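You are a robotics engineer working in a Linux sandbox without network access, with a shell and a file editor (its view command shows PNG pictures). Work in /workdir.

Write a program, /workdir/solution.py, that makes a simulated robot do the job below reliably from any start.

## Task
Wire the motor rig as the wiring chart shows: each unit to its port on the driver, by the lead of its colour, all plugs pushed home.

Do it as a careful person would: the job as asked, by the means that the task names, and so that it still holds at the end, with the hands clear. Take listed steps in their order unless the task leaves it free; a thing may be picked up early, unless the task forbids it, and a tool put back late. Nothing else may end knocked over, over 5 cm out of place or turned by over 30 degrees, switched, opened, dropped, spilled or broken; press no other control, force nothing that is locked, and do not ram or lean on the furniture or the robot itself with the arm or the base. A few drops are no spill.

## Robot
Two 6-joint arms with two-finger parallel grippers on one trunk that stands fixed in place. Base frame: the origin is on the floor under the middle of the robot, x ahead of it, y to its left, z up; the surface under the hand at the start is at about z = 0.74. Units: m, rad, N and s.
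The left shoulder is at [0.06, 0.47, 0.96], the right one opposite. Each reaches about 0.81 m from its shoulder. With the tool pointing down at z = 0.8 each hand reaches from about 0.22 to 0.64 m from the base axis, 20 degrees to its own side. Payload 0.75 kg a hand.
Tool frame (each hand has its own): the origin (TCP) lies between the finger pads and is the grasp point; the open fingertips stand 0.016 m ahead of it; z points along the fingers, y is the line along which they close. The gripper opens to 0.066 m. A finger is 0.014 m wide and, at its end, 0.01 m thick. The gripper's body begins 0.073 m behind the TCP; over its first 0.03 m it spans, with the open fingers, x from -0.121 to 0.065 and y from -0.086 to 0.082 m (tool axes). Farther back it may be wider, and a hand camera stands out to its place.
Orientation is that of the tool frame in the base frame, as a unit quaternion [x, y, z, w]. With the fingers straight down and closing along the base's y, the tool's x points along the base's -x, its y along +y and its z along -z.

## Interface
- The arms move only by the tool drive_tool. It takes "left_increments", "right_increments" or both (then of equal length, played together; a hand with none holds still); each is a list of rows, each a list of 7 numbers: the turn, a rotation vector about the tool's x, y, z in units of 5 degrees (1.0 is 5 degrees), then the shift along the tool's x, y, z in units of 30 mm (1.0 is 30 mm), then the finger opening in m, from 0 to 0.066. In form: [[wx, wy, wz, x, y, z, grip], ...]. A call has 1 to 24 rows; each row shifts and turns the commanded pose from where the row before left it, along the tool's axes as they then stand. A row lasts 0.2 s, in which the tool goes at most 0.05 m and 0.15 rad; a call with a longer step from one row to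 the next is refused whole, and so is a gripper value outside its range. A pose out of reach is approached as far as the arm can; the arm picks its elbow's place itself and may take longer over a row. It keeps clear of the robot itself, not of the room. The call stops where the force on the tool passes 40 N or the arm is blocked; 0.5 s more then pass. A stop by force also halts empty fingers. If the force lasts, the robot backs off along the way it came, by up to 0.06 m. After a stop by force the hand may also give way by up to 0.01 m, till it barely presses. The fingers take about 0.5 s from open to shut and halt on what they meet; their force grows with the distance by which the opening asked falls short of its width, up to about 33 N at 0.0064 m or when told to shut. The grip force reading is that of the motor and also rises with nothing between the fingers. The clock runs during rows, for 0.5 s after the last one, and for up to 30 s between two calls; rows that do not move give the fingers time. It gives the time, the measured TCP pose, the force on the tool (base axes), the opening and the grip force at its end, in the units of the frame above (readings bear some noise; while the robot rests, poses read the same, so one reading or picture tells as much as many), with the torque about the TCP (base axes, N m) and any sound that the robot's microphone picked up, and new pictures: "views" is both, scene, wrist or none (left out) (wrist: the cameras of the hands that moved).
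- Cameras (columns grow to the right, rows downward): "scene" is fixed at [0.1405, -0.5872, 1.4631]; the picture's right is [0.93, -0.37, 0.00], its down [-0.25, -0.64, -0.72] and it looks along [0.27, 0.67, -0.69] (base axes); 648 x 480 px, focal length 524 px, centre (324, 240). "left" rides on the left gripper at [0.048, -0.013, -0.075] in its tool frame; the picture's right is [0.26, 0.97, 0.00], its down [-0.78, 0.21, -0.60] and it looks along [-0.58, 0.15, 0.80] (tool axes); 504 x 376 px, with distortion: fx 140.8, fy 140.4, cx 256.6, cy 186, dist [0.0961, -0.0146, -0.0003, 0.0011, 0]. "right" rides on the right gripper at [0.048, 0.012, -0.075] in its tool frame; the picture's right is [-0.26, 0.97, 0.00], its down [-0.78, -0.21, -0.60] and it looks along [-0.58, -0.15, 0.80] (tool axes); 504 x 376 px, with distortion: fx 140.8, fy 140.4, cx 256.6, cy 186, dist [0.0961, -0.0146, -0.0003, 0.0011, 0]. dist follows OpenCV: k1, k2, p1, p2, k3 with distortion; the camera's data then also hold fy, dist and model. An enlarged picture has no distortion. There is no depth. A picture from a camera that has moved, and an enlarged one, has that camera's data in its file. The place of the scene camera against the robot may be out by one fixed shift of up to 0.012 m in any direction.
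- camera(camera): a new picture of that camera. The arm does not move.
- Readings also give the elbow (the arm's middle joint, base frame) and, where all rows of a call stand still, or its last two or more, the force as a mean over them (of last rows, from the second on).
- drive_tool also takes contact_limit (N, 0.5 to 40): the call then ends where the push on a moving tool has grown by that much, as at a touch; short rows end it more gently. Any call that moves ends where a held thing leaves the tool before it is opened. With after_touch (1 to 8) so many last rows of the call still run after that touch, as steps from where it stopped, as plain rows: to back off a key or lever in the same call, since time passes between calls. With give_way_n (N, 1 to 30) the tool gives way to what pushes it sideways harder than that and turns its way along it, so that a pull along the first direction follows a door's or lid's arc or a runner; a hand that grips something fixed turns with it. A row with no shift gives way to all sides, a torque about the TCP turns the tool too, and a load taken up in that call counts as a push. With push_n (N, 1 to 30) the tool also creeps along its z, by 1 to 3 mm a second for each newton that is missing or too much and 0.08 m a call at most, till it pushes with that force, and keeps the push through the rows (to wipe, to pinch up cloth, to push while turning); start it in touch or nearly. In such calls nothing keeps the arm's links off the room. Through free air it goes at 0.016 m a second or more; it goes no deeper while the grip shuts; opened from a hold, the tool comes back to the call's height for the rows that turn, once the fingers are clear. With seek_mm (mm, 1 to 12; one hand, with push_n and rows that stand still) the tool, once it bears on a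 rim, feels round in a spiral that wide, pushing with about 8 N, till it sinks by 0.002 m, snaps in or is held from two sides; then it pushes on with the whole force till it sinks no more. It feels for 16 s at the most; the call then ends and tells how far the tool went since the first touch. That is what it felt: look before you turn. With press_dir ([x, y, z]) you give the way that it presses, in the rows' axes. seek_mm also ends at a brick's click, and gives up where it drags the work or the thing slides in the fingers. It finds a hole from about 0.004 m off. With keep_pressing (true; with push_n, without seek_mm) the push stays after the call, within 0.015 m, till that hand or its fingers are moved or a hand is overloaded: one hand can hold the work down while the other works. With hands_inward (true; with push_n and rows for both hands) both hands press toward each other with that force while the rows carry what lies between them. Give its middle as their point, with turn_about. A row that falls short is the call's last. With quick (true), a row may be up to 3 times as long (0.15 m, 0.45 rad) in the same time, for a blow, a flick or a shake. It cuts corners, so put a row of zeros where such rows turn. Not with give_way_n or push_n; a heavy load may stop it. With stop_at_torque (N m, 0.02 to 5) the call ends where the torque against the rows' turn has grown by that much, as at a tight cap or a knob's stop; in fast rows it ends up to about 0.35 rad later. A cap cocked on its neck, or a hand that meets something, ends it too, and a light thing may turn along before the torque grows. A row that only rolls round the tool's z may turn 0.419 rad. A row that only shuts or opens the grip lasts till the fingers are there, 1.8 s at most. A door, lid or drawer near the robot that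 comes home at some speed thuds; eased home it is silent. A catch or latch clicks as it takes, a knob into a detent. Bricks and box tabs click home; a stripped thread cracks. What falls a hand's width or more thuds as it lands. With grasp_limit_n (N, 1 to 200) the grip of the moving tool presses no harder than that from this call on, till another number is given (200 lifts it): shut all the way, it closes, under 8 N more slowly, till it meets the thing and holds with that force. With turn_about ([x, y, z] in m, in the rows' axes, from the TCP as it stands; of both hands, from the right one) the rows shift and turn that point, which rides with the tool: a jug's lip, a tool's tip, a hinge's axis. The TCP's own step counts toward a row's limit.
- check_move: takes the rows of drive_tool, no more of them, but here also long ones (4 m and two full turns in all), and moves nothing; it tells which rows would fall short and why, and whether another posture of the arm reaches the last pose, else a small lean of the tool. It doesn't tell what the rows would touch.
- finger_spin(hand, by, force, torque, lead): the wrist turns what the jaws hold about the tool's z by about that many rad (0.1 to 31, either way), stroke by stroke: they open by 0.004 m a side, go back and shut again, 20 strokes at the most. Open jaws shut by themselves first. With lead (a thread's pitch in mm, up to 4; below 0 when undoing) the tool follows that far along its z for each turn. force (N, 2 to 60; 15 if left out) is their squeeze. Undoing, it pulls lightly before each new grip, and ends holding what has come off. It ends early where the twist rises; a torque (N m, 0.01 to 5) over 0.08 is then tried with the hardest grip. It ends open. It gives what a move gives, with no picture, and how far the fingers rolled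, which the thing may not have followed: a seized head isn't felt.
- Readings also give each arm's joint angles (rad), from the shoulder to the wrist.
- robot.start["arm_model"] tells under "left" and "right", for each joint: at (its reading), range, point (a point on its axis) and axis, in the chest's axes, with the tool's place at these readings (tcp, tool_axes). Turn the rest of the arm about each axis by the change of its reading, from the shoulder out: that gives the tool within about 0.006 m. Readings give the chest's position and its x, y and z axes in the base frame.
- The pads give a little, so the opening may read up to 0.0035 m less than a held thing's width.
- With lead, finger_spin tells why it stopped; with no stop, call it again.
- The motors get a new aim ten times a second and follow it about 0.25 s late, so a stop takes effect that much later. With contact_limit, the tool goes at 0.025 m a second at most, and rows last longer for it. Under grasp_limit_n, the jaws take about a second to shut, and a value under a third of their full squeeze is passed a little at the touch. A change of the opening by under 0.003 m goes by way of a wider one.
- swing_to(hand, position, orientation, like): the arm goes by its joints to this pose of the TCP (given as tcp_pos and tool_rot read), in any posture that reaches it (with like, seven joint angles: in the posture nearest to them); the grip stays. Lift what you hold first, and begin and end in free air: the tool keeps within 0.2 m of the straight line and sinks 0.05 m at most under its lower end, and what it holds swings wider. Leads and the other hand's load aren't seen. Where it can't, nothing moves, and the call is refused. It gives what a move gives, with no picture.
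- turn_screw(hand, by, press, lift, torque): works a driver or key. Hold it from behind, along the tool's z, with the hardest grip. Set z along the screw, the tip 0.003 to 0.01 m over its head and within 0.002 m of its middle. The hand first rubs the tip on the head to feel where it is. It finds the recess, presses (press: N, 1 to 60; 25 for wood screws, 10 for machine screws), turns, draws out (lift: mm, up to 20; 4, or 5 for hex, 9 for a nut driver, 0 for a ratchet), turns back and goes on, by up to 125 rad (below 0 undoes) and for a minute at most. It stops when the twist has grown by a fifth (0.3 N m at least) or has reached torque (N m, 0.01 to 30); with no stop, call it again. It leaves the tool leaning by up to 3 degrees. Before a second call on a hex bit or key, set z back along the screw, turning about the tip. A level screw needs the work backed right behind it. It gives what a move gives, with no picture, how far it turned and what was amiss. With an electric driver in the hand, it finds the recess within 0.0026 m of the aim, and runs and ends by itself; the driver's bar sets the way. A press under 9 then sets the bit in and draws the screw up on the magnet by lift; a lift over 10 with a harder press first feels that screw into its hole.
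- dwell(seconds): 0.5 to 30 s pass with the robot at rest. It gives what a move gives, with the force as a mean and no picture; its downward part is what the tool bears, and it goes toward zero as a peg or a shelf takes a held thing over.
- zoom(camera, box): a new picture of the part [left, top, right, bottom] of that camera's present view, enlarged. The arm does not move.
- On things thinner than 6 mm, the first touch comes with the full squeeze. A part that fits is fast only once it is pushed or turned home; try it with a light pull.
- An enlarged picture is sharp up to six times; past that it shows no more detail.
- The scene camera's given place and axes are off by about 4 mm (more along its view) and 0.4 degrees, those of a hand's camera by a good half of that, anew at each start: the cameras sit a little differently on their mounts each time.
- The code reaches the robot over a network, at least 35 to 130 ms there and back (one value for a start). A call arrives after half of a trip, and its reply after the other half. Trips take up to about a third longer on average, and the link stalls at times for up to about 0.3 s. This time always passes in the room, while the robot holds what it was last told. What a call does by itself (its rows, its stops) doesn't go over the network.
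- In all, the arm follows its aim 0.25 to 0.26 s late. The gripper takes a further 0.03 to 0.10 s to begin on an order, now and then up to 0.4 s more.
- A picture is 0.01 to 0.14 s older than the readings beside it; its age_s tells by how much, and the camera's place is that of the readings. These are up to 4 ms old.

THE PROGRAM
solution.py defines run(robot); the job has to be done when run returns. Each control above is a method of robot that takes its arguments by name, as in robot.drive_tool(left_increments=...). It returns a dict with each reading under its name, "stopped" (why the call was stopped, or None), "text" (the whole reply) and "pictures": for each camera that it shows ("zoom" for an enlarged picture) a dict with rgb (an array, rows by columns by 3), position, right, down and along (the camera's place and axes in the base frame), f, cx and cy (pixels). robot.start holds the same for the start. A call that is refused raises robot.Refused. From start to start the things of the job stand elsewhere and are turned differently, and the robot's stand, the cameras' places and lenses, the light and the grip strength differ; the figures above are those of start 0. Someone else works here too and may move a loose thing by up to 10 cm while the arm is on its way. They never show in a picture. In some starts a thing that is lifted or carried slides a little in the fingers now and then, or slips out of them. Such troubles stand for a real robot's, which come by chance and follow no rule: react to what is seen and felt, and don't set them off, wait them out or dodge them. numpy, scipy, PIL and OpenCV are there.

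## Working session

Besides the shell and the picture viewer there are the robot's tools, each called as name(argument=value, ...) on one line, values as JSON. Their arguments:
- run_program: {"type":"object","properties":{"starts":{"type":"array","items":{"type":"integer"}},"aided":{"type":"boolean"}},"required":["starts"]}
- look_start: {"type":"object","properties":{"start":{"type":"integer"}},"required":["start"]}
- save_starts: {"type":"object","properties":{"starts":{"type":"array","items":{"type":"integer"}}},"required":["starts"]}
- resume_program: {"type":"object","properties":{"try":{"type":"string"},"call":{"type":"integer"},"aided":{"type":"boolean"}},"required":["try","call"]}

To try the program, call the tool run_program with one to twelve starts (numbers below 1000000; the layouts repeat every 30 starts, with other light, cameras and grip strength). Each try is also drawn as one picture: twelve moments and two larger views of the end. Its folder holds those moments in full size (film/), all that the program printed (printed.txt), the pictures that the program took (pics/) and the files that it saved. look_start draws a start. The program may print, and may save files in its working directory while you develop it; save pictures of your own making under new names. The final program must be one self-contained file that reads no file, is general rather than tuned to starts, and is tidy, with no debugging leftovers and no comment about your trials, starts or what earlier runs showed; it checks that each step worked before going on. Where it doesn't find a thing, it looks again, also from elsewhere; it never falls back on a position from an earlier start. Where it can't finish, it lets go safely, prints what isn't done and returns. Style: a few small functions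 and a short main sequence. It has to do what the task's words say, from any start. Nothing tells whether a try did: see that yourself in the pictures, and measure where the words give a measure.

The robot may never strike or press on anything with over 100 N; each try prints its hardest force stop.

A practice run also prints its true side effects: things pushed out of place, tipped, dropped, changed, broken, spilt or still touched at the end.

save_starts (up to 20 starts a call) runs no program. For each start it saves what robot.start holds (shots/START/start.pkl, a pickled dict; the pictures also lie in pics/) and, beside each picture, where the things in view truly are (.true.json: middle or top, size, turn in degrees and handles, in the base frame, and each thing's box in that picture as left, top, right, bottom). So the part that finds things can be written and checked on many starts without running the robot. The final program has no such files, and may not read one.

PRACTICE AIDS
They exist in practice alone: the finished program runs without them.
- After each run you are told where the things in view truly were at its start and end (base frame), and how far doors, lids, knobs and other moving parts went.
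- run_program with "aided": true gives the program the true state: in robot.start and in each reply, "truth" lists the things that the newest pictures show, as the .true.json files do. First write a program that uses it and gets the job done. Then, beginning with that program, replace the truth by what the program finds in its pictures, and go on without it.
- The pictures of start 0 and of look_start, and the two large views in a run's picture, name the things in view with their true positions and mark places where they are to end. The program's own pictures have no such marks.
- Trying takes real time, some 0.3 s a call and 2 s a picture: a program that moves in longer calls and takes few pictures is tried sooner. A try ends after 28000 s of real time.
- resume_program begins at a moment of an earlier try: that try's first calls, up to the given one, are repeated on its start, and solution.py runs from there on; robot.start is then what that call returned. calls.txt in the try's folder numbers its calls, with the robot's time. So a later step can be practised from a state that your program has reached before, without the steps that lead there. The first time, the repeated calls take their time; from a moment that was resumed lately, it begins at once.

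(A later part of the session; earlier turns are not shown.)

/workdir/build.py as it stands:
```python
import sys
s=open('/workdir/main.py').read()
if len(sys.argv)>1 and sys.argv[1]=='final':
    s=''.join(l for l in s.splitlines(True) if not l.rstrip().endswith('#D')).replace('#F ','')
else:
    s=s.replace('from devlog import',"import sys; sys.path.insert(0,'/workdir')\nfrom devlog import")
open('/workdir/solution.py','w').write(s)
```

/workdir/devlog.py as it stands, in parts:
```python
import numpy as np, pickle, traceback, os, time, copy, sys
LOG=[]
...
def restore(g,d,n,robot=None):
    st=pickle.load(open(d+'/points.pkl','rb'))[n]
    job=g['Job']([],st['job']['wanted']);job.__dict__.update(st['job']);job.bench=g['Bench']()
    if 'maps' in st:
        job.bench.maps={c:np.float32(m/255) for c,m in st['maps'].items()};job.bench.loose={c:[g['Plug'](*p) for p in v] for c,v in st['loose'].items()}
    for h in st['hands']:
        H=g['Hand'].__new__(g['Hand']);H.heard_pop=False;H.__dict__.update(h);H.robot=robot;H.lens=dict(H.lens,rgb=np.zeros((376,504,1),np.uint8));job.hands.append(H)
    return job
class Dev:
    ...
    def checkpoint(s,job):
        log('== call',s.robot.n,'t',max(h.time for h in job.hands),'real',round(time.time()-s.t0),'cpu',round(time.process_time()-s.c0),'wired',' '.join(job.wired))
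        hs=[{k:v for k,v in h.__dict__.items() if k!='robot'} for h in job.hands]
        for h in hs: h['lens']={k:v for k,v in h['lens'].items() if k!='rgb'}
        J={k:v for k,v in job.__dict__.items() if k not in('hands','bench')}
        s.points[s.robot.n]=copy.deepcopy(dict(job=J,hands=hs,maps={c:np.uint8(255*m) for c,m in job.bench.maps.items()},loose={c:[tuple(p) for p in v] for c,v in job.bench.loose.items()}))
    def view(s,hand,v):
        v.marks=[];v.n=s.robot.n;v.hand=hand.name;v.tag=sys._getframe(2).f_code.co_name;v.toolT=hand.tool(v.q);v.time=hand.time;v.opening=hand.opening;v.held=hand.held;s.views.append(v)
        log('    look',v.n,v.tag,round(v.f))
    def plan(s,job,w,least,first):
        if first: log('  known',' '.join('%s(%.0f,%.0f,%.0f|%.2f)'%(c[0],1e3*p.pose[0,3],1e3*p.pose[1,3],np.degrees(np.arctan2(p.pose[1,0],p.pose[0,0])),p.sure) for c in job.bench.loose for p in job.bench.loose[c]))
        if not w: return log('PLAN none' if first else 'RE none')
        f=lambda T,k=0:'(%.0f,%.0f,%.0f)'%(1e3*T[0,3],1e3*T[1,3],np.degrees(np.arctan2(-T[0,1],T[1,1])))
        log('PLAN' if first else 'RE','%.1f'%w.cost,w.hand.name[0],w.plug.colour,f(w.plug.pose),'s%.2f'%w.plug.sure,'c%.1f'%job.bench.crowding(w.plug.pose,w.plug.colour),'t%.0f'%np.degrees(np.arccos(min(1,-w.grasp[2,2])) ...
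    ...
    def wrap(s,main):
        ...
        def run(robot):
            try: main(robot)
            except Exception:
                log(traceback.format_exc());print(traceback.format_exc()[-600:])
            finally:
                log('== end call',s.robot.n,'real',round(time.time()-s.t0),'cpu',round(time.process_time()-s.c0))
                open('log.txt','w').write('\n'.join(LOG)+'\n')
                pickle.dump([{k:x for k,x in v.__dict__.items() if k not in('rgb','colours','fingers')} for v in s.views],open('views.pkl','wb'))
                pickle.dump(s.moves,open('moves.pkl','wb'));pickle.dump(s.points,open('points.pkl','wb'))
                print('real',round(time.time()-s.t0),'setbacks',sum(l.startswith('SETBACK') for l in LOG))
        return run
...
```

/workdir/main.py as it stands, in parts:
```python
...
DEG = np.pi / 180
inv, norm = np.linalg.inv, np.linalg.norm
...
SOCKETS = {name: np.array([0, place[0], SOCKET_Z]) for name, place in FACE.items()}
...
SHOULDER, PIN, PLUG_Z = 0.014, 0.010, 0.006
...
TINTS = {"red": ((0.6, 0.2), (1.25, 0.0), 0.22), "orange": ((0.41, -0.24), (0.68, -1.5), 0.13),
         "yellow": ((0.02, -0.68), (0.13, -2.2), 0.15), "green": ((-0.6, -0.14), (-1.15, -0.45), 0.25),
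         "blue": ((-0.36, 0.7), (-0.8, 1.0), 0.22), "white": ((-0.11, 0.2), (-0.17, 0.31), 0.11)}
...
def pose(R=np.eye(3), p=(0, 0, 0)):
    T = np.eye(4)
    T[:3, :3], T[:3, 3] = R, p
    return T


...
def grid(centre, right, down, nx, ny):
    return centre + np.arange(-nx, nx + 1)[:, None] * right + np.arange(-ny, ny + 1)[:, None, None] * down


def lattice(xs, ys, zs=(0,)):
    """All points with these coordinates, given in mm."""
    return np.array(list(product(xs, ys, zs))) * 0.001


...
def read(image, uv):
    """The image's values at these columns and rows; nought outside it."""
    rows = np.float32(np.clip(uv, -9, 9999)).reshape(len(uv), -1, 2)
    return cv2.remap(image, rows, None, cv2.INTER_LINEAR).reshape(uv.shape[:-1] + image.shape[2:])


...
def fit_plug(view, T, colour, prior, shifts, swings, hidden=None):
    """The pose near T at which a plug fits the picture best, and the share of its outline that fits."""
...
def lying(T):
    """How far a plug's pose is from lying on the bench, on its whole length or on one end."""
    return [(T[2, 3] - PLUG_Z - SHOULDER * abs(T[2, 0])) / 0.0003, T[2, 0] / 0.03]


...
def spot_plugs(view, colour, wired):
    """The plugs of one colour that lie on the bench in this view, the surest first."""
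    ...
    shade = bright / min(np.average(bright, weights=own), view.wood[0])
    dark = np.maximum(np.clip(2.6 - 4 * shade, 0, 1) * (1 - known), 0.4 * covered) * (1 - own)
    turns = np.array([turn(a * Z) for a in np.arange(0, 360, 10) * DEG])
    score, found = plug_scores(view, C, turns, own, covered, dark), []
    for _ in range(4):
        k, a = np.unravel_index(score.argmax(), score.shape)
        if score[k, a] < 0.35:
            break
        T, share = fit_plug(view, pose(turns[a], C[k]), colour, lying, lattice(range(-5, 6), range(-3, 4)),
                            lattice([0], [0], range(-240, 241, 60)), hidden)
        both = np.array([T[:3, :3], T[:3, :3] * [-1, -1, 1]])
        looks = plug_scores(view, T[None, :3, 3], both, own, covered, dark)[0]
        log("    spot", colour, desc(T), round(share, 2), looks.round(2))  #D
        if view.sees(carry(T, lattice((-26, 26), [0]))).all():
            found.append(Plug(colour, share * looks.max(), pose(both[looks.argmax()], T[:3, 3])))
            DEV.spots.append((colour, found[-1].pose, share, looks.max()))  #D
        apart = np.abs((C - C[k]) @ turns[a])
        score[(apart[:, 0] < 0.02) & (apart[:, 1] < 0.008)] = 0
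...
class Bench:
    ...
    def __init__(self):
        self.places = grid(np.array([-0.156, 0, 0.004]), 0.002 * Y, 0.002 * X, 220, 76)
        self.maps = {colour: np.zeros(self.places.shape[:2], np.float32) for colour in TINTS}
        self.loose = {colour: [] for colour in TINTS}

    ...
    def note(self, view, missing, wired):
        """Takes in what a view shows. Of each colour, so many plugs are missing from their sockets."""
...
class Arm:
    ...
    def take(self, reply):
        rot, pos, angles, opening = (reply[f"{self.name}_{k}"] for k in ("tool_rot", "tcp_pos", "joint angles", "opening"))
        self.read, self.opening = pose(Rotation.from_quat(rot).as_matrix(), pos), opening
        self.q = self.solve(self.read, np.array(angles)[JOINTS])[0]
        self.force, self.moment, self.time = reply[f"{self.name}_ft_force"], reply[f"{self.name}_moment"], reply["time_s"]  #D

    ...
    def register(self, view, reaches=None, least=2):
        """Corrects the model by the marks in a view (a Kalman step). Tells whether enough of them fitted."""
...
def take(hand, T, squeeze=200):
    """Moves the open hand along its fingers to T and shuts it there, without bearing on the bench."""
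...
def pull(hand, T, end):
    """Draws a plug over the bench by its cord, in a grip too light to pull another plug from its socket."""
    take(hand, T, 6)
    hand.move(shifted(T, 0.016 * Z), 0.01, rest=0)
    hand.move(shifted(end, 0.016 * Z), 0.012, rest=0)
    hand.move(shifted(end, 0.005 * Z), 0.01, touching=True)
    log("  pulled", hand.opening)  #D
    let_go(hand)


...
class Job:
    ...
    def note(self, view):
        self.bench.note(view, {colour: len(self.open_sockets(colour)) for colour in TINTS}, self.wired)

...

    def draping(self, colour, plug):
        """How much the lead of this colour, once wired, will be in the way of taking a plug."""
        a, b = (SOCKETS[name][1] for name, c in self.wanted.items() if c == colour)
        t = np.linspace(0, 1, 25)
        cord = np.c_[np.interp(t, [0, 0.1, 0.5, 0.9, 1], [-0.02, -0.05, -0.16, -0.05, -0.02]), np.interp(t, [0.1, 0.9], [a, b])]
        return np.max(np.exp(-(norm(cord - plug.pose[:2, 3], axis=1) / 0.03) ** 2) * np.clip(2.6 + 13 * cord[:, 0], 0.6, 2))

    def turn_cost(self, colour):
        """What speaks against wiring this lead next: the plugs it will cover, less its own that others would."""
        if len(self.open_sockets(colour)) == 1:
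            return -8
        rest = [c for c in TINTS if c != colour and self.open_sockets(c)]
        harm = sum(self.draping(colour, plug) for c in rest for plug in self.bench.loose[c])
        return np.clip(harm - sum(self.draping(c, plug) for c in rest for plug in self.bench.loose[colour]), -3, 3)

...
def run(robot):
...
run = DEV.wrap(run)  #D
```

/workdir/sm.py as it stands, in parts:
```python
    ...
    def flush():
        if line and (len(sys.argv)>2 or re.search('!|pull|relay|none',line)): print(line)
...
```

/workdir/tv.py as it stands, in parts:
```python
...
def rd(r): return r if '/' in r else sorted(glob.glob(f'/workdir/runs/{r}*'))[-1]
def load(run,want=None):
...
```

View /workdir/v/a.png

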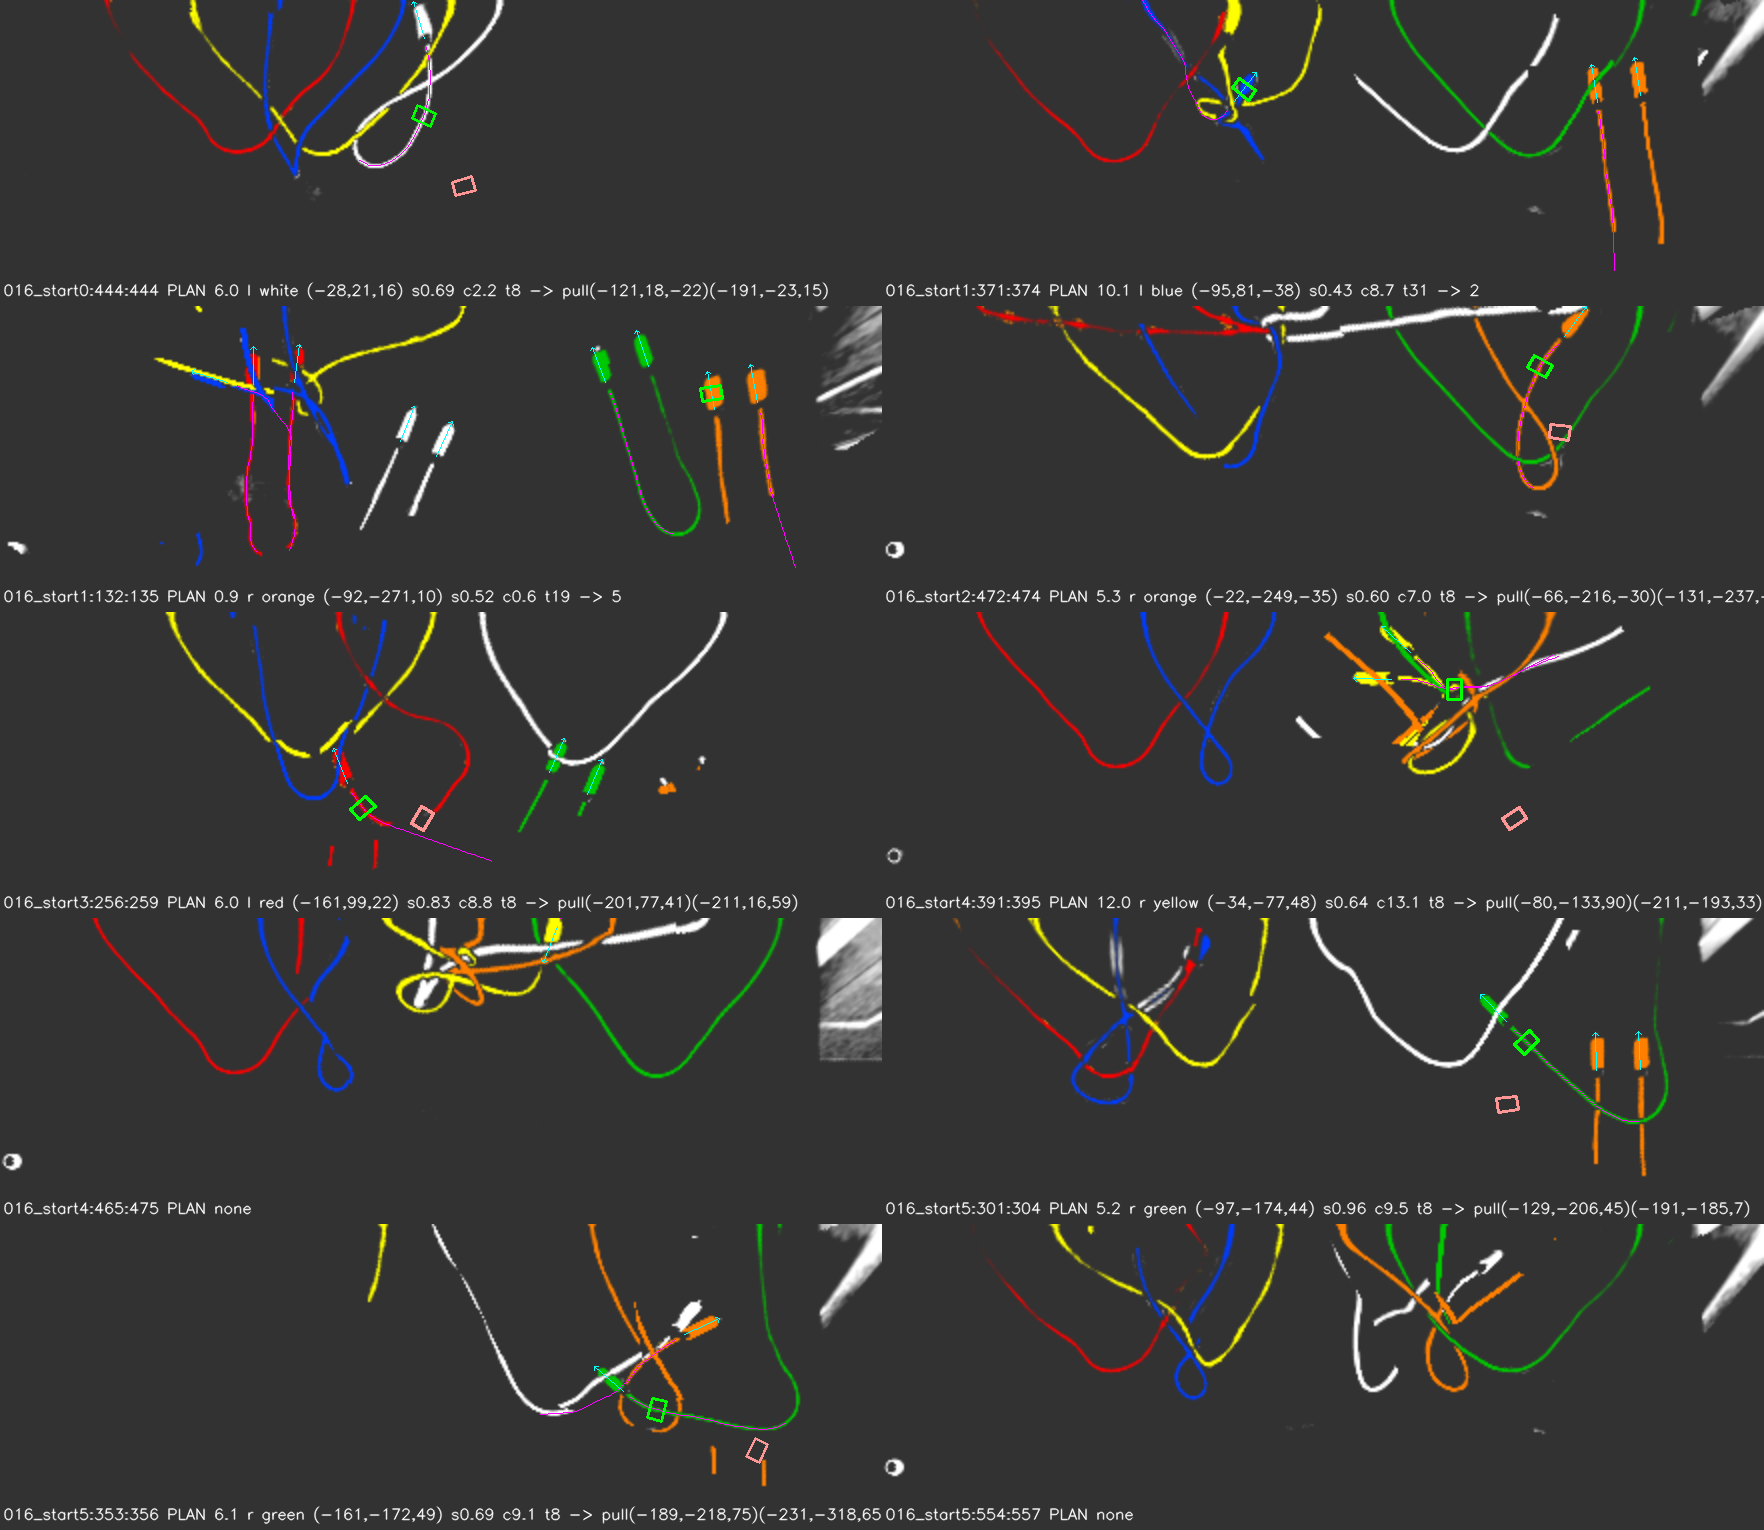

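```bash
cd /workdir && python3 - <<'E'
s=open('main.py').read()
a=s.index("    def draping(self, colour, plug):");b=s.index("    def turn_cost(")
s=s[:a]+'''    def span(self, colour):
        return sorted(SOCKETS[name][1] for name, c in self.wanted.items() if c == colour)

    def draping(self, colour, plug):
        """How much the lead of this colour, once wired, will be in the way of a plug: by lying over it,
        or by hooking into its lead, which is worst where the two end up far apart."""
        (a, b), (c, d), t = self.span(colour), self.span(plug.colour), np.linspace(0, 1, 25)
        cord = np.c_[np.interp(t, [0, 0.1, 0.5, 0.9, 1], [-0.02, -0.05, -0.16, -0.05, -0.02]), np.interp(t, [0.1, 0.9], [a, b])]
        over = np.exp(-(norm(cord - plug.pose[:2, 3], axis=1) / 0.03) ** 2) * np.clip(2.6 + 13 * cord[:, 0], 0.6, 2)
        return over.max() + (a - 0.05 < plug.pose[1, 3] < b + 0.05) * max(c - b, a - d, 0) / 0.03

'''+s[b:]
s=s.replace("            return -8\n","            return -10\n").replace("for plug in self.bench.loose[colour]), -3, 3)","for plug in self.bench.loose[colour]), -5, 5)")
s=s.replace("return [(T[2, 3] - PLUG_Z - SHOULDER * abs(T[2, 0])) / 0.0003, T[2, 0] / 0.03]","return [(T[2, 3] - PLUG_Z - SHOULDER * abs(T[2, 0])) / 0.0004, np.arcsinh(T[2, 0] / 0.02)]")
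s=s.replace("""        T, share = fit_plug(view, pose(turns[a], C[k]), colour, lying, lattice(range(-5, 6), range(-3, 4)),
                            lattice([0], [0], range(-240, 241, 60)), hidden)""","""        T, share = fit_plug(view, pose(turns[a], C[k]), colour, lying, lattice(range(-6, 7), range(-3, 4)),
                            lattice([0], (0, 350), range(-240, 241, 80)), hidden)""")
s=s.replace("take(hand, T, 6)","take(hand, T, 4)")
s=s.replace("self.places = grid(np.array([-0.156, 0, 0.004]), 0.002 * Y, 0.002 * X, 220, 76)","self.places = grid(np.array([-0.15, 0, 0.004]), 0.002 * Y, 0.002 * X, 220, 80)")
open('main.py','w').write(s)
E
python3 t_pl.py 016_start0:29:29 016_start1:29:29 016_start2:29:29 016_start3:29:29 016_start4:29:29 016_start5:29:29 016_start1:371:374 016_start3:256:259 016_start4:465:475 016_start5:554:557 | sed 's/known.*PLAN//'; cat > t1.py <<'E'
from tv import *
from main import *
import devlog
P=[]
for v in load('016_start3',lambda d:d['tag'] in('pick','survey') and d['n']<200).values():
    for c in TINTS:
        for p in spot_plugs(v,c,[]):
            if p.sure>0.5: P.append((v.tag=='pick',np.arcsin(p.pose[2,0])/DEG,p.pose[2,3]*1e3,p.sure))
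P=np.array(P)
for k in (0,1): print(k,np.percentile(P[P[:,0]==k][:,1:],(0,10,50,90,100),axis=0).round(2).T)
v=load('016_start5',lambda d:d['n']==557)[557];devlog.LOG.clear();spot_plugs(v,'white',[]);print(devlog.LOG)
E
python3 t1.py
```

```text
016_start0:29:29 5.4    0.0 l yellow (-98,-17,-20) s0.80 c0.0 t25 -> BASE
016_start1:29:29 2.3    3.4 r yellow (-77,-66,-22) s0.88 c1.7 t25 -> 3
016_start2:29:29 3.2    2.5 l white (-126,40,-39) s0.75 c0.0 t31 -> 4
016_start3:29:29 4.2    0.7 r white (-51,38,18) s0.80 c0.0 t31 -> GRIP
016_start4:29:29 0.6    0.0 r white (-120,41,9) s0.85 c0.0 t25 -> GRIP
016_start5:29:29 2.1    0.3 l yellow (-48,-56,-16) s0.82 c0.0 t31 -> BASE
016_start1:371:374 1.9    10.9 l blue (-94,81,-36) s0.35 c8.8 t25 -> 2
016_start3:256:259 0.9    6.0 l red (-161,99,23) s0.83 c8.8 t8 -> pull(-201,77,41)(-211,16,59)
016_start4:465:475 0.0    none
016_start5:554:557 0.9    6.3 r white (-46,-158,-51) s0.42 c0.0 t25 -> relay(-48,-155,-52)
0 [[-7.25 -1.39  0.15  0.88  2.28]
 [ 5.68  5.86  6.02  6.37  7.74]
 [ 0.63  0.72  0.89  0.94  0.96]]
1 [[-0.08  0.01  0.48  1.31  2.02]
 [ 5.29  5.33  6.    6.61  7.05]
 [ 0.63  0.79  0.96  0.98  0.98]]
['    spot white [-45.7, -158.3, 10.4] yaw -51.7 pitch -16.4 0.98 [0.43 0.21]']
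```

```bash
cd /workdir && rm -f resume.txt && python3 build.py && python3 -c "import ast;ast.parse(open('solution.py').read())" && cp main.py main_017.py
```

```text
(no output)
```

run_program(starts=[6,7,8,9,10,11,12,13])

```text
start 6: the simulator could not run this start; take another

start 7: the simulator could not run this start; take another

start 8: the simulator could not run this start; take another

start 9: the simulator could not run this start; take another

start 10: the simulator could not run this start; take another

start 11: the simulator could not run this start; take another

start 12: the program ran to its end; ended at 1590 s after 923 calls; force stops 0; side effects: none; picture: runs/017_start12/film.png
truly, at the start (base frame, m): red lead middle [0.293, 0.152, 0.743]; red plug middle [0.403, 0.138, 0.746], turned -109.0 degrees; red plug middle [0.389, 0.096, 0.746], turned -109.0 degrees; yellow lead middle [0.306, -0.145, 0.743]; yellow plug middle [0.406, -0.097, 0.746], turned -76.0 degrees; yellow plug middle [0.417, -0.14, 0.746], turned -76.0 degrees; blue lead middle [0.364, 0.181, 0.743]; blue plug middle [0.463, 0.189, 0.746], turned -76.0 degrees; blue plug middle [0.473, 0.146, 0.746], turned -76.0 degrees; orange lead middle [0.254, -0.237, 0.744]; orange plug middle [0.361, -0.2, 0.746], turned -82.0 degrees; orange plug middle [0.363, -0.245, 0.746], turned -83.0 degrees; white lead middle [0.348, 0.076, 0.743]; white plug middle [0.459, 0.068, 0.746], turned -109.0 degrees; white plug middle [0.445, 0.027, 0.746], turned -109.0 degrees; green lead middle [0.324, -0.239, 0.744]
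truly, at the end (base frame, m): red lead middle [0.413, 0.174, 0.764]; red plug middle [0.506, 0.28, 0.785], turned -89.0 degrees; red plug middle [0.506, 0.07, 0.785], turned -90.0 degrees; yellow lead middle [0.475, 0.087, 0.775]; yellow plug middle [0.505, -0.01, 0.785], turned -91.0 degrees; yellow plug middle [0.504, 0.21, 0.786], turned -92.0 degrees; blue lead middle [0.445, 0.238, 0.769]; blue plug middle [0.506, 0.14, 0.785], turned -90.0 degrees; blue plug middle [0.5, 0.297, 0.746], turned 34.0 degrees; orange lead middle [0.402, -0.145, 0.764]; orange plug middle [0.506, -0.09, 0.785], turned -90.0 degrees; orange plug middle [0.506, -0.2, 0.785], turned -90.0 degrees; white lead middle [0.448, -0.16, 0.771]; white plug middle [0.506, -0.27, 0.784], turned -88.0 degrees; white plug middle [0.506, -0.05, 0.785], turned -89.0 degrees; green lead middle [0.415, -0.234, 0.764]
the red plug is not to be had where it was seen
the red plug is not to be had where it was seen
the red plug is not to be had where it was seen
the red plug is not to be had where it was seen
the orange plug is not to be had where it was seen
the orange plug is not to be had where it was seen
the blue plug is not to be had where it was seen
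not wired: ['2']
real 4938 setbacks 7

start 13: the simulator could not run this start; take another
```

```bash
cd /workdir; free -m; cat /sys/fs/cgroup/memory.max /sys/fs/cgroup/memory.peak /sys/fs/cgroup/memory.events 2>/dev/null; df -h /workdir | tail -1; ls runs | tail -9; ls runs/017_start6 runs/017_start12 2>&1 | head -30; python3 sm.py 017 all
```

```text
               total        used        free      shared  buff/cache   available
Mem:            3991         279        3813          13          45        3712
Swap:              0           0           0
/dev/vda        252G  2.9G   79G   4% /
016_start5
017_start10
017_start11
017_start12
017_start13
017_start6
017_start7
017_start8
017_start9
runs/017_start12:
calls.txt
film
film.png
log.txt
moves.pkl
pics
points.pkl
printed.txt
solution.py
views.pkl

runs/017_start6:
pics
printed.txt
solution.py
/workdir/runs/017_start6 no log
/workdir/runs/017_start7 no log
/workdir/runs/017_start8 no log
/workdir/runs/017_start9 no log
/workdir/runs/017_start10 no log
/workdir/runs/017_start11 no log
##### 017_start12 ['call 923 real 4938 cpu 507']  0.5172 -0.035 wired 11
29 0.2 r yellow (-115,-69,14) s0.87 c0.0 t25 -> 3 LS
63 2.0 r yellow (-92,-112,-43) s0.96 c0.0 t25 -> relay(-95,-109,-43) lay [-190.0, -20.0, 7.0] yaw -0.4
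83 -1.1 l yellow (-186,-26,-52) s0.89 c0.4 t25 -> BASE L1.6,-0.5 LS
126 2.0 l white (-62,98,-19) s0.98 c0.0 t25 -> relay(-66,100,-19) lay [-190.0, 100.0, 7.0] yaw 0.2
146 1.2 r white (-192,91,-15) s0.95 c0.1 t25 -> GRIP L LS
188 7.3 r white (-51,70,54) s0.78 c4.5 t19 -> 4 | 4.9 r white (-52,67,52) s0.70 c0.5 t25 -> relay(-55,64,51) lay [-100.0, -40.0, 11.6] yaw -0.1
207 -0.0 r white (-87,-15,105) s0.87 c0.0 t25 -> 4 LS
241 0.1 r green (-87,-235,3) s0.97 c0.8 t25 -> LAMP LS
275 -1.5 r green (-81,-187,13) s0.94 c0.0 t25 -> 6 LS
311 5.1 l red (-129,127,-22) s0.61 c11.0 t8 -> pull(-171,145,-17)(-231,144,-9) | 4.1 l red (-117,168,-19) s0.97 c5.4 t25 -> BATTERY LS
350 5.2 l red (-125,134,-56) s0.93 c12.4 t8 -> pull(-148,172,-58)(-211,172,-24) | none !the red plug is not to be had where it was seen
356 5.6 l red (-125,134,-57) s0.91 c12.1 t8 -> pull(-159,189,-60)(-211,189,-33) | none !the red plug is not to be had where it was seen
362 9.7 l red (-125,134,-57) s0.89 c11.8 t8 -> pull(-149,172,-62)(-211,172,-24) | none !the red plug is not to be had where it was seen
368 10.1 l red (-125,133,-57) s0.88 c12.0 t8 -> pull(-159,189,-60)(-211,189,-33) | none !the red plug is not to be had where it was seen
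374 4.5 l red (-124,133,-56) s0.97 c6.0 t25 -> 1 L !S1:-21.8/0.58/0.03
412 0.1 l red (-35,111,-43) s0.98 c0.3 t25 -> 1 LS
450 4.9 r orange (-158,-173,11) s0.61 c5.1 t8 -> pull(-203,-183,13)(-251,-182,6) | none !the orange plug is not to be had where it was seen
465 5.3 r orange (-158,-173,11) s0.81 c7.0 t8 -> pull(-222,-187,13)(-251,-207,20) | none !the orange plug is not to be had where it was seen
475 5.0 r orange (-131,-212,13) s0.90 c3.6 t8 -> pull(-175,-223,13)(-231,-223,6) | 7.3 r orange (-158,-173,11) s0.93 c7.3 t25 -> WRIST | 2.8 r orange (-158,-173,12) s0.98 c3.8 t25 -> 5 LS
515 -1.4 r orange (-125,-224,-48) s0.96 c0.1 t25 -> WRIST L LS
557 10.0 l blue (-47,228,-53) s0.19 c3.6 t8 -> pull(-80,285,-79)(-151,264,-19) | none !the blue plug is not to be had where it was seen
564 6.6 l blue (-48,228,-54) s0.84 c0.6 t25 -> relay(-52,229,-24) lay [-190.0, 240.0, 7.0] yaw -0.2
584 5.4 l blue (-197,235,-42) s0.85 c3.4 t8 -> pull(-221,271,-108)(-251,290,-46) | 1.5 l blue (-198,236,-44) s0.95 c0.9 t19 -> ELBOW LS
623 none
632 none
642 noneS !SBASE:-14.8/0.99/0.92SS !S2:-17.7/0.41/0SSSSSSS
678 none
688 none
698 noneSSSS !S2:-17.2/0.48/0SSSSSSS
734 none
744 none
754 noneSSSS !S2:-14.1/0.52/0SSSSSSS
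790 none
800 none
810 noneSSSS !S2:-17.7/0.54/0SSSSSSS
846 none
856 none
866 noneSSSS !S2:-12.4/0.5/0SSSSSSS
902 none
912 none
/workdir/runs/017_start13 no log
```

```bash
cd /workdir && for s in 6 7 8 9 10 11 13; do echo -n "$s: $(ls runs/017_start$s/pics | grep -c png) "; done; python3 - <<'E'
s=open('devlog.py').read()
s=s.replace("v.held=hand.held;s.views.append(v)","v.held=hand.held;s.flush();s.views.append(v)")
s=s.replace("    def plan(s,job","""    def flush(s):
        if s.views and not isinstance(s.views[-1],dict): s.views[-1]={k:x for k,x in s.views[-1].__dict__.items() if k not in('rgb','colours','fingers')}
        s.spots=[];s.cords=[]
    def plan(s,job""")
s=s.replace("pickle.dump([{k:x for k,x in v.__dict__.items() if k not in('rgb','colours','fingers')} for v in s.views],open","s.flush();pickle.dump(s.views,open")
s=s.replace("maps={c:np.uint8(255*m) for","maps={c:cv2.imencode('.png',np.uint8(255*m))[1] for").replace("job.bench.maps={c:np.float32(m/255) for","job.bench.maps={c:np.float32((cv2.imdecode(m,0) if m.ndim==1 else m)/255) for")
s=s.replace("import numpy as np,","import cv2, resource, numpy as np,").replace("LOG=[]\n","LOG=[]\ncv2.setNumThreads(1)\n",1)
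s=s.replace("'cpu',round(time.process_time()-s.c0))\n                open","'cpu',round(time.process_time()-s.c0),'MB',resource.getrusage(resource.RUSAGE_SELF).ru_maxrss//1000)\n                open")
s=s.replace("        hs=[{k:v","        open('log.txt','w').write('\\n'.join(LOG)+'\\n')\n        hs=[{k:v")
open('devlog.py','w').write(s)
E
python3 tv.py 017_start12 "(tag in('survey','approach') and (346<n<380 or 450<n<472 or 550<n<642)) or (tag in ('in_hand','standing_out') and 374<n<412)" 6 0.58; awk '/== call 374/,/== call 412/' runs/017_start12/log.txt | grep -v "spot\|move\|look" | cut -c1-150
```

```text
6: 82 7: 102 8: 95 9: 89 10: 88 11: 92 13: 89 == call 374 t 595.1 real 3262 cpu 378 wired 3 BASE GRIP 4 LAMP 6 BATTERY
  known r(-125,134,-57|0.87) o(-131,-212,13|0.29) o(-159,-172,12|0.29) b(-47,228,-51|0.52)
PLAN 11.8 l red (-125,134,-57) s0.87 c11.8 t25 -> 1
RE 4.5 l red (-124,133,-56) s0.97 c6.0 t25 -> 1
  shut 0.0108 6 [-1.0, 3.3, 2.1]
  in hand 0.0107 [3.9, -0.3, 13.8] [-2.1, 22.8] 0.82
  in hand 0.0107 [5.0, 0.2, 17.6] [-1.2, 34.0] 0.9
  in hand 0.0107 [4.9, 0.5, 18.2] [-0.3, 34.6] 0.83
  lined up 1 [-4.2, 0.7, 0.3]
  push 2 [1.8, 1.7, 0.7] [-4.9, 7.6, 0.9]
  push 6 [3.4, 0.4, -1.6] [-14.6, 10.7, 2.7]
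  push 10 [3.6, 0.2, -2.0] [-21.6, 12.2, 3.7]
  push 13 [3.7, -0.0, -2.5] [-25.1, 12.0, 4.6]
  push 16 [3.7, -0.0, -2.7] [-18.9, 1.4, -0.2]
  push 19 [4.3, -0.1, -2.8] [-19.3, 1.2, -0.5]
  push 22 [8.9, -0.9, 1.5] [-23.1, 6.3, -3.0]
  seated red 1 [-21.8, 100.4, 44.0] yaw -1.6 pitch 0.0 0.58 0.03
== call 412 t 662.1 real 3442 cpu 387 wired 3 BASE GRIP 4 LAMP 6 BATTERY
```

View /workdir/v/a.png

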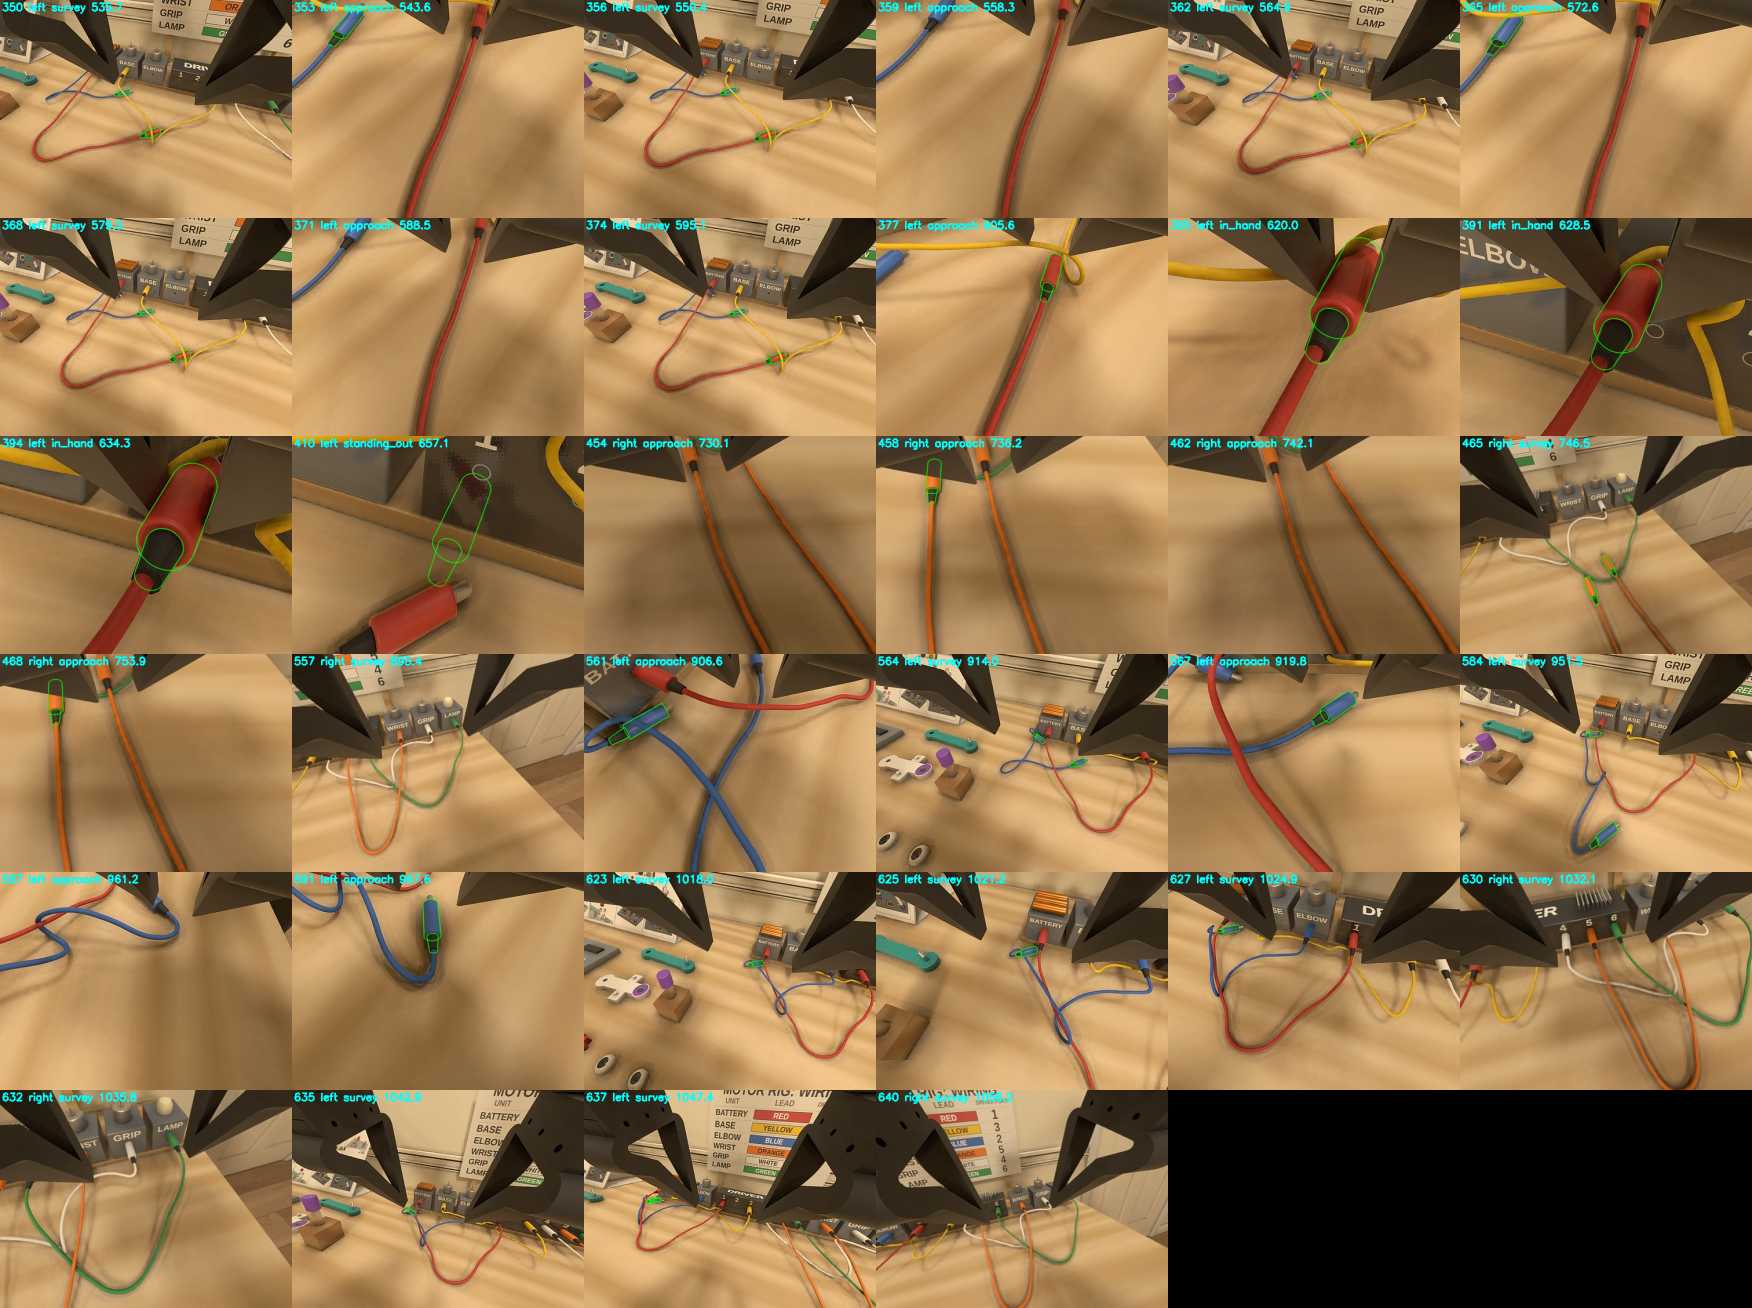

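```bash
cd /workdir && cat > t1.py <<'E'
from tv import *
from main import *
import main,devlog,cProfile,pstats
r='017_start12';job=devlog.restore(vars(main),rd(r),311);V=load(r,lambda d:d['tag'] in('survey','approach') and 300<d['n']<360)
W=load(r,lambda d:d['tag'] in('look_at_face') and 300<d['n']<350)
def f():
    for v in V.values(): job.note(v)
    for k in range(3): job.plan(TINTS)
    for v in W.values(): job.hands[v.hand=='right'].register(v)
cProfile.run('f()','p.out');print(len(V),len(W));pstats.Stats('p.out').sort_stats('cumtime').print_stats(32)
E
python3 t1.py | cut -c1-130 | grep -v "^$" | sed 's/\/workdir\///;s/\/usr\/.*\///'; grep "== call" runs/017_start12/log.txt | cut -c1-50 | head -14
```

```text
7 6
Mon Dec 21 14:15:56 2026    p.out
         2258138 function calls (2257906 primitive calls) in 12.153 seconds
   Ordered by: cumulative time
   List reduced from 374 to 32 due to restriction <32>
   ncalls  tottime  percall  cumtime  percall filename:lineno(function)
        1    0.000    0.000   12.153   12.153 {built-in method builtins.exec}
        1    0.000    0.000   12.153   12.153 <string>:1(<module>)
        1    0.000    0.000   12.153   12.153 t1.py:6(f)
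        3    0.000    0.000    7.565    2.522 main.py:1162(plan)
        9    0.001    0.000    7.552    0.839 main.py:1146(best_way)
      105    0.004    0.000    7.542    0.072 main.py:1148(priced)
       45    0.122    0.003    5.727    0.127 main.py:1128(pulls)
        7    0.000    0.000    3.617    0.517 main.py:1045(note)
        7    0.018    0.003    3.617    0.517 main.py:463(note)
     2198    0.005    0.000    3.285    0.001 {built-in method builtins.all}
      699    0.026    0.000    3.227    0.005 main.py:581(posture)
      528    0.096    0.000    3.080    0.006 main.py:547(solve)
      309    0.011    0.000    2.659    0.009 main.py:823(grasps)
      384    0.006    0.000    2.622    0.007 main.py:734(reaches)
     1713    0.035    0.000    2.615    0.002 main.py:1102(spot_cost)
      939    0.002    0.000    2.579    0.003 main.py:736(<genexpr>)
     3549    0.162    0.000    2.566    0.001 main.py:482(crowding)
       21    0.076    0.004    2.517    0.120 main.py:414(spot_plugs)
     3996    0.558    0.000    2.418    0.001 main.py:536(chain)
       17    0.018    0.001    1.528    0.090 main.py:382(fit_plug)
       57    0.002    0.000    1.527    0.027 main.py:1090(direct)
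    51101    1.421    0.000    1.421    0.000 {method 'reduce' of 'numpy.ufunc' objects}
    34137    0.067    0.000    1.328    0.000 main.py:71(turn)
    34137    1.234    0.000    1.234    0.000 {Rodrigues}
     4035    0.340    0.000    1.037    0.000 main.py:88(offset)
     3579    0.034    0.000    1.028    0.000 main.py:176(others)
        6    0.010    0.002    0.971    0.162 main.py:594(register)
       40    0.045    0.001    0.873    0.022 main.py:358(pull_plug)
        7    0.525    0.075    0.786    0.112 main.py:143(colours)
== call 29 t 54.4 real 118 cpu 21 wired 
== call 63 t 97.1 real 200 cpu 30 wired 3
== call 83 t 131.9 real 269 cpu 42 wired 3
== call 126 t 182.8 real 383 cpu 49 wired 3 BASE
== call 146 t 217 real 464 cpu 60 wired 3 BASE
== call 188 t 273.9 real 598 cpu 73 wired 3 BASE G
== call 207 t 304.2 real 657 cpu 79 wired 3 BASE G
== call 241 t 348.5 real 743 cpu 84 wired 3 BASE G
== call 275 t 392.2 real 826 cpu 95 wired 3 BASE G
== call 311 t 465.7 real 3010 cpu 354 wired 3 BASE
== call 350 t 535.7 real 3181 cpu 367 wired 3 BASE
== call 356 t 550.4 real 3202 cpu 369 wired 3 BASE
== call 362 t 564.9 real 3221 cpu 372 wired 3 BASE
== call 368 t 579.5 real 3240 cpu 374 wired 3 BASE
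```

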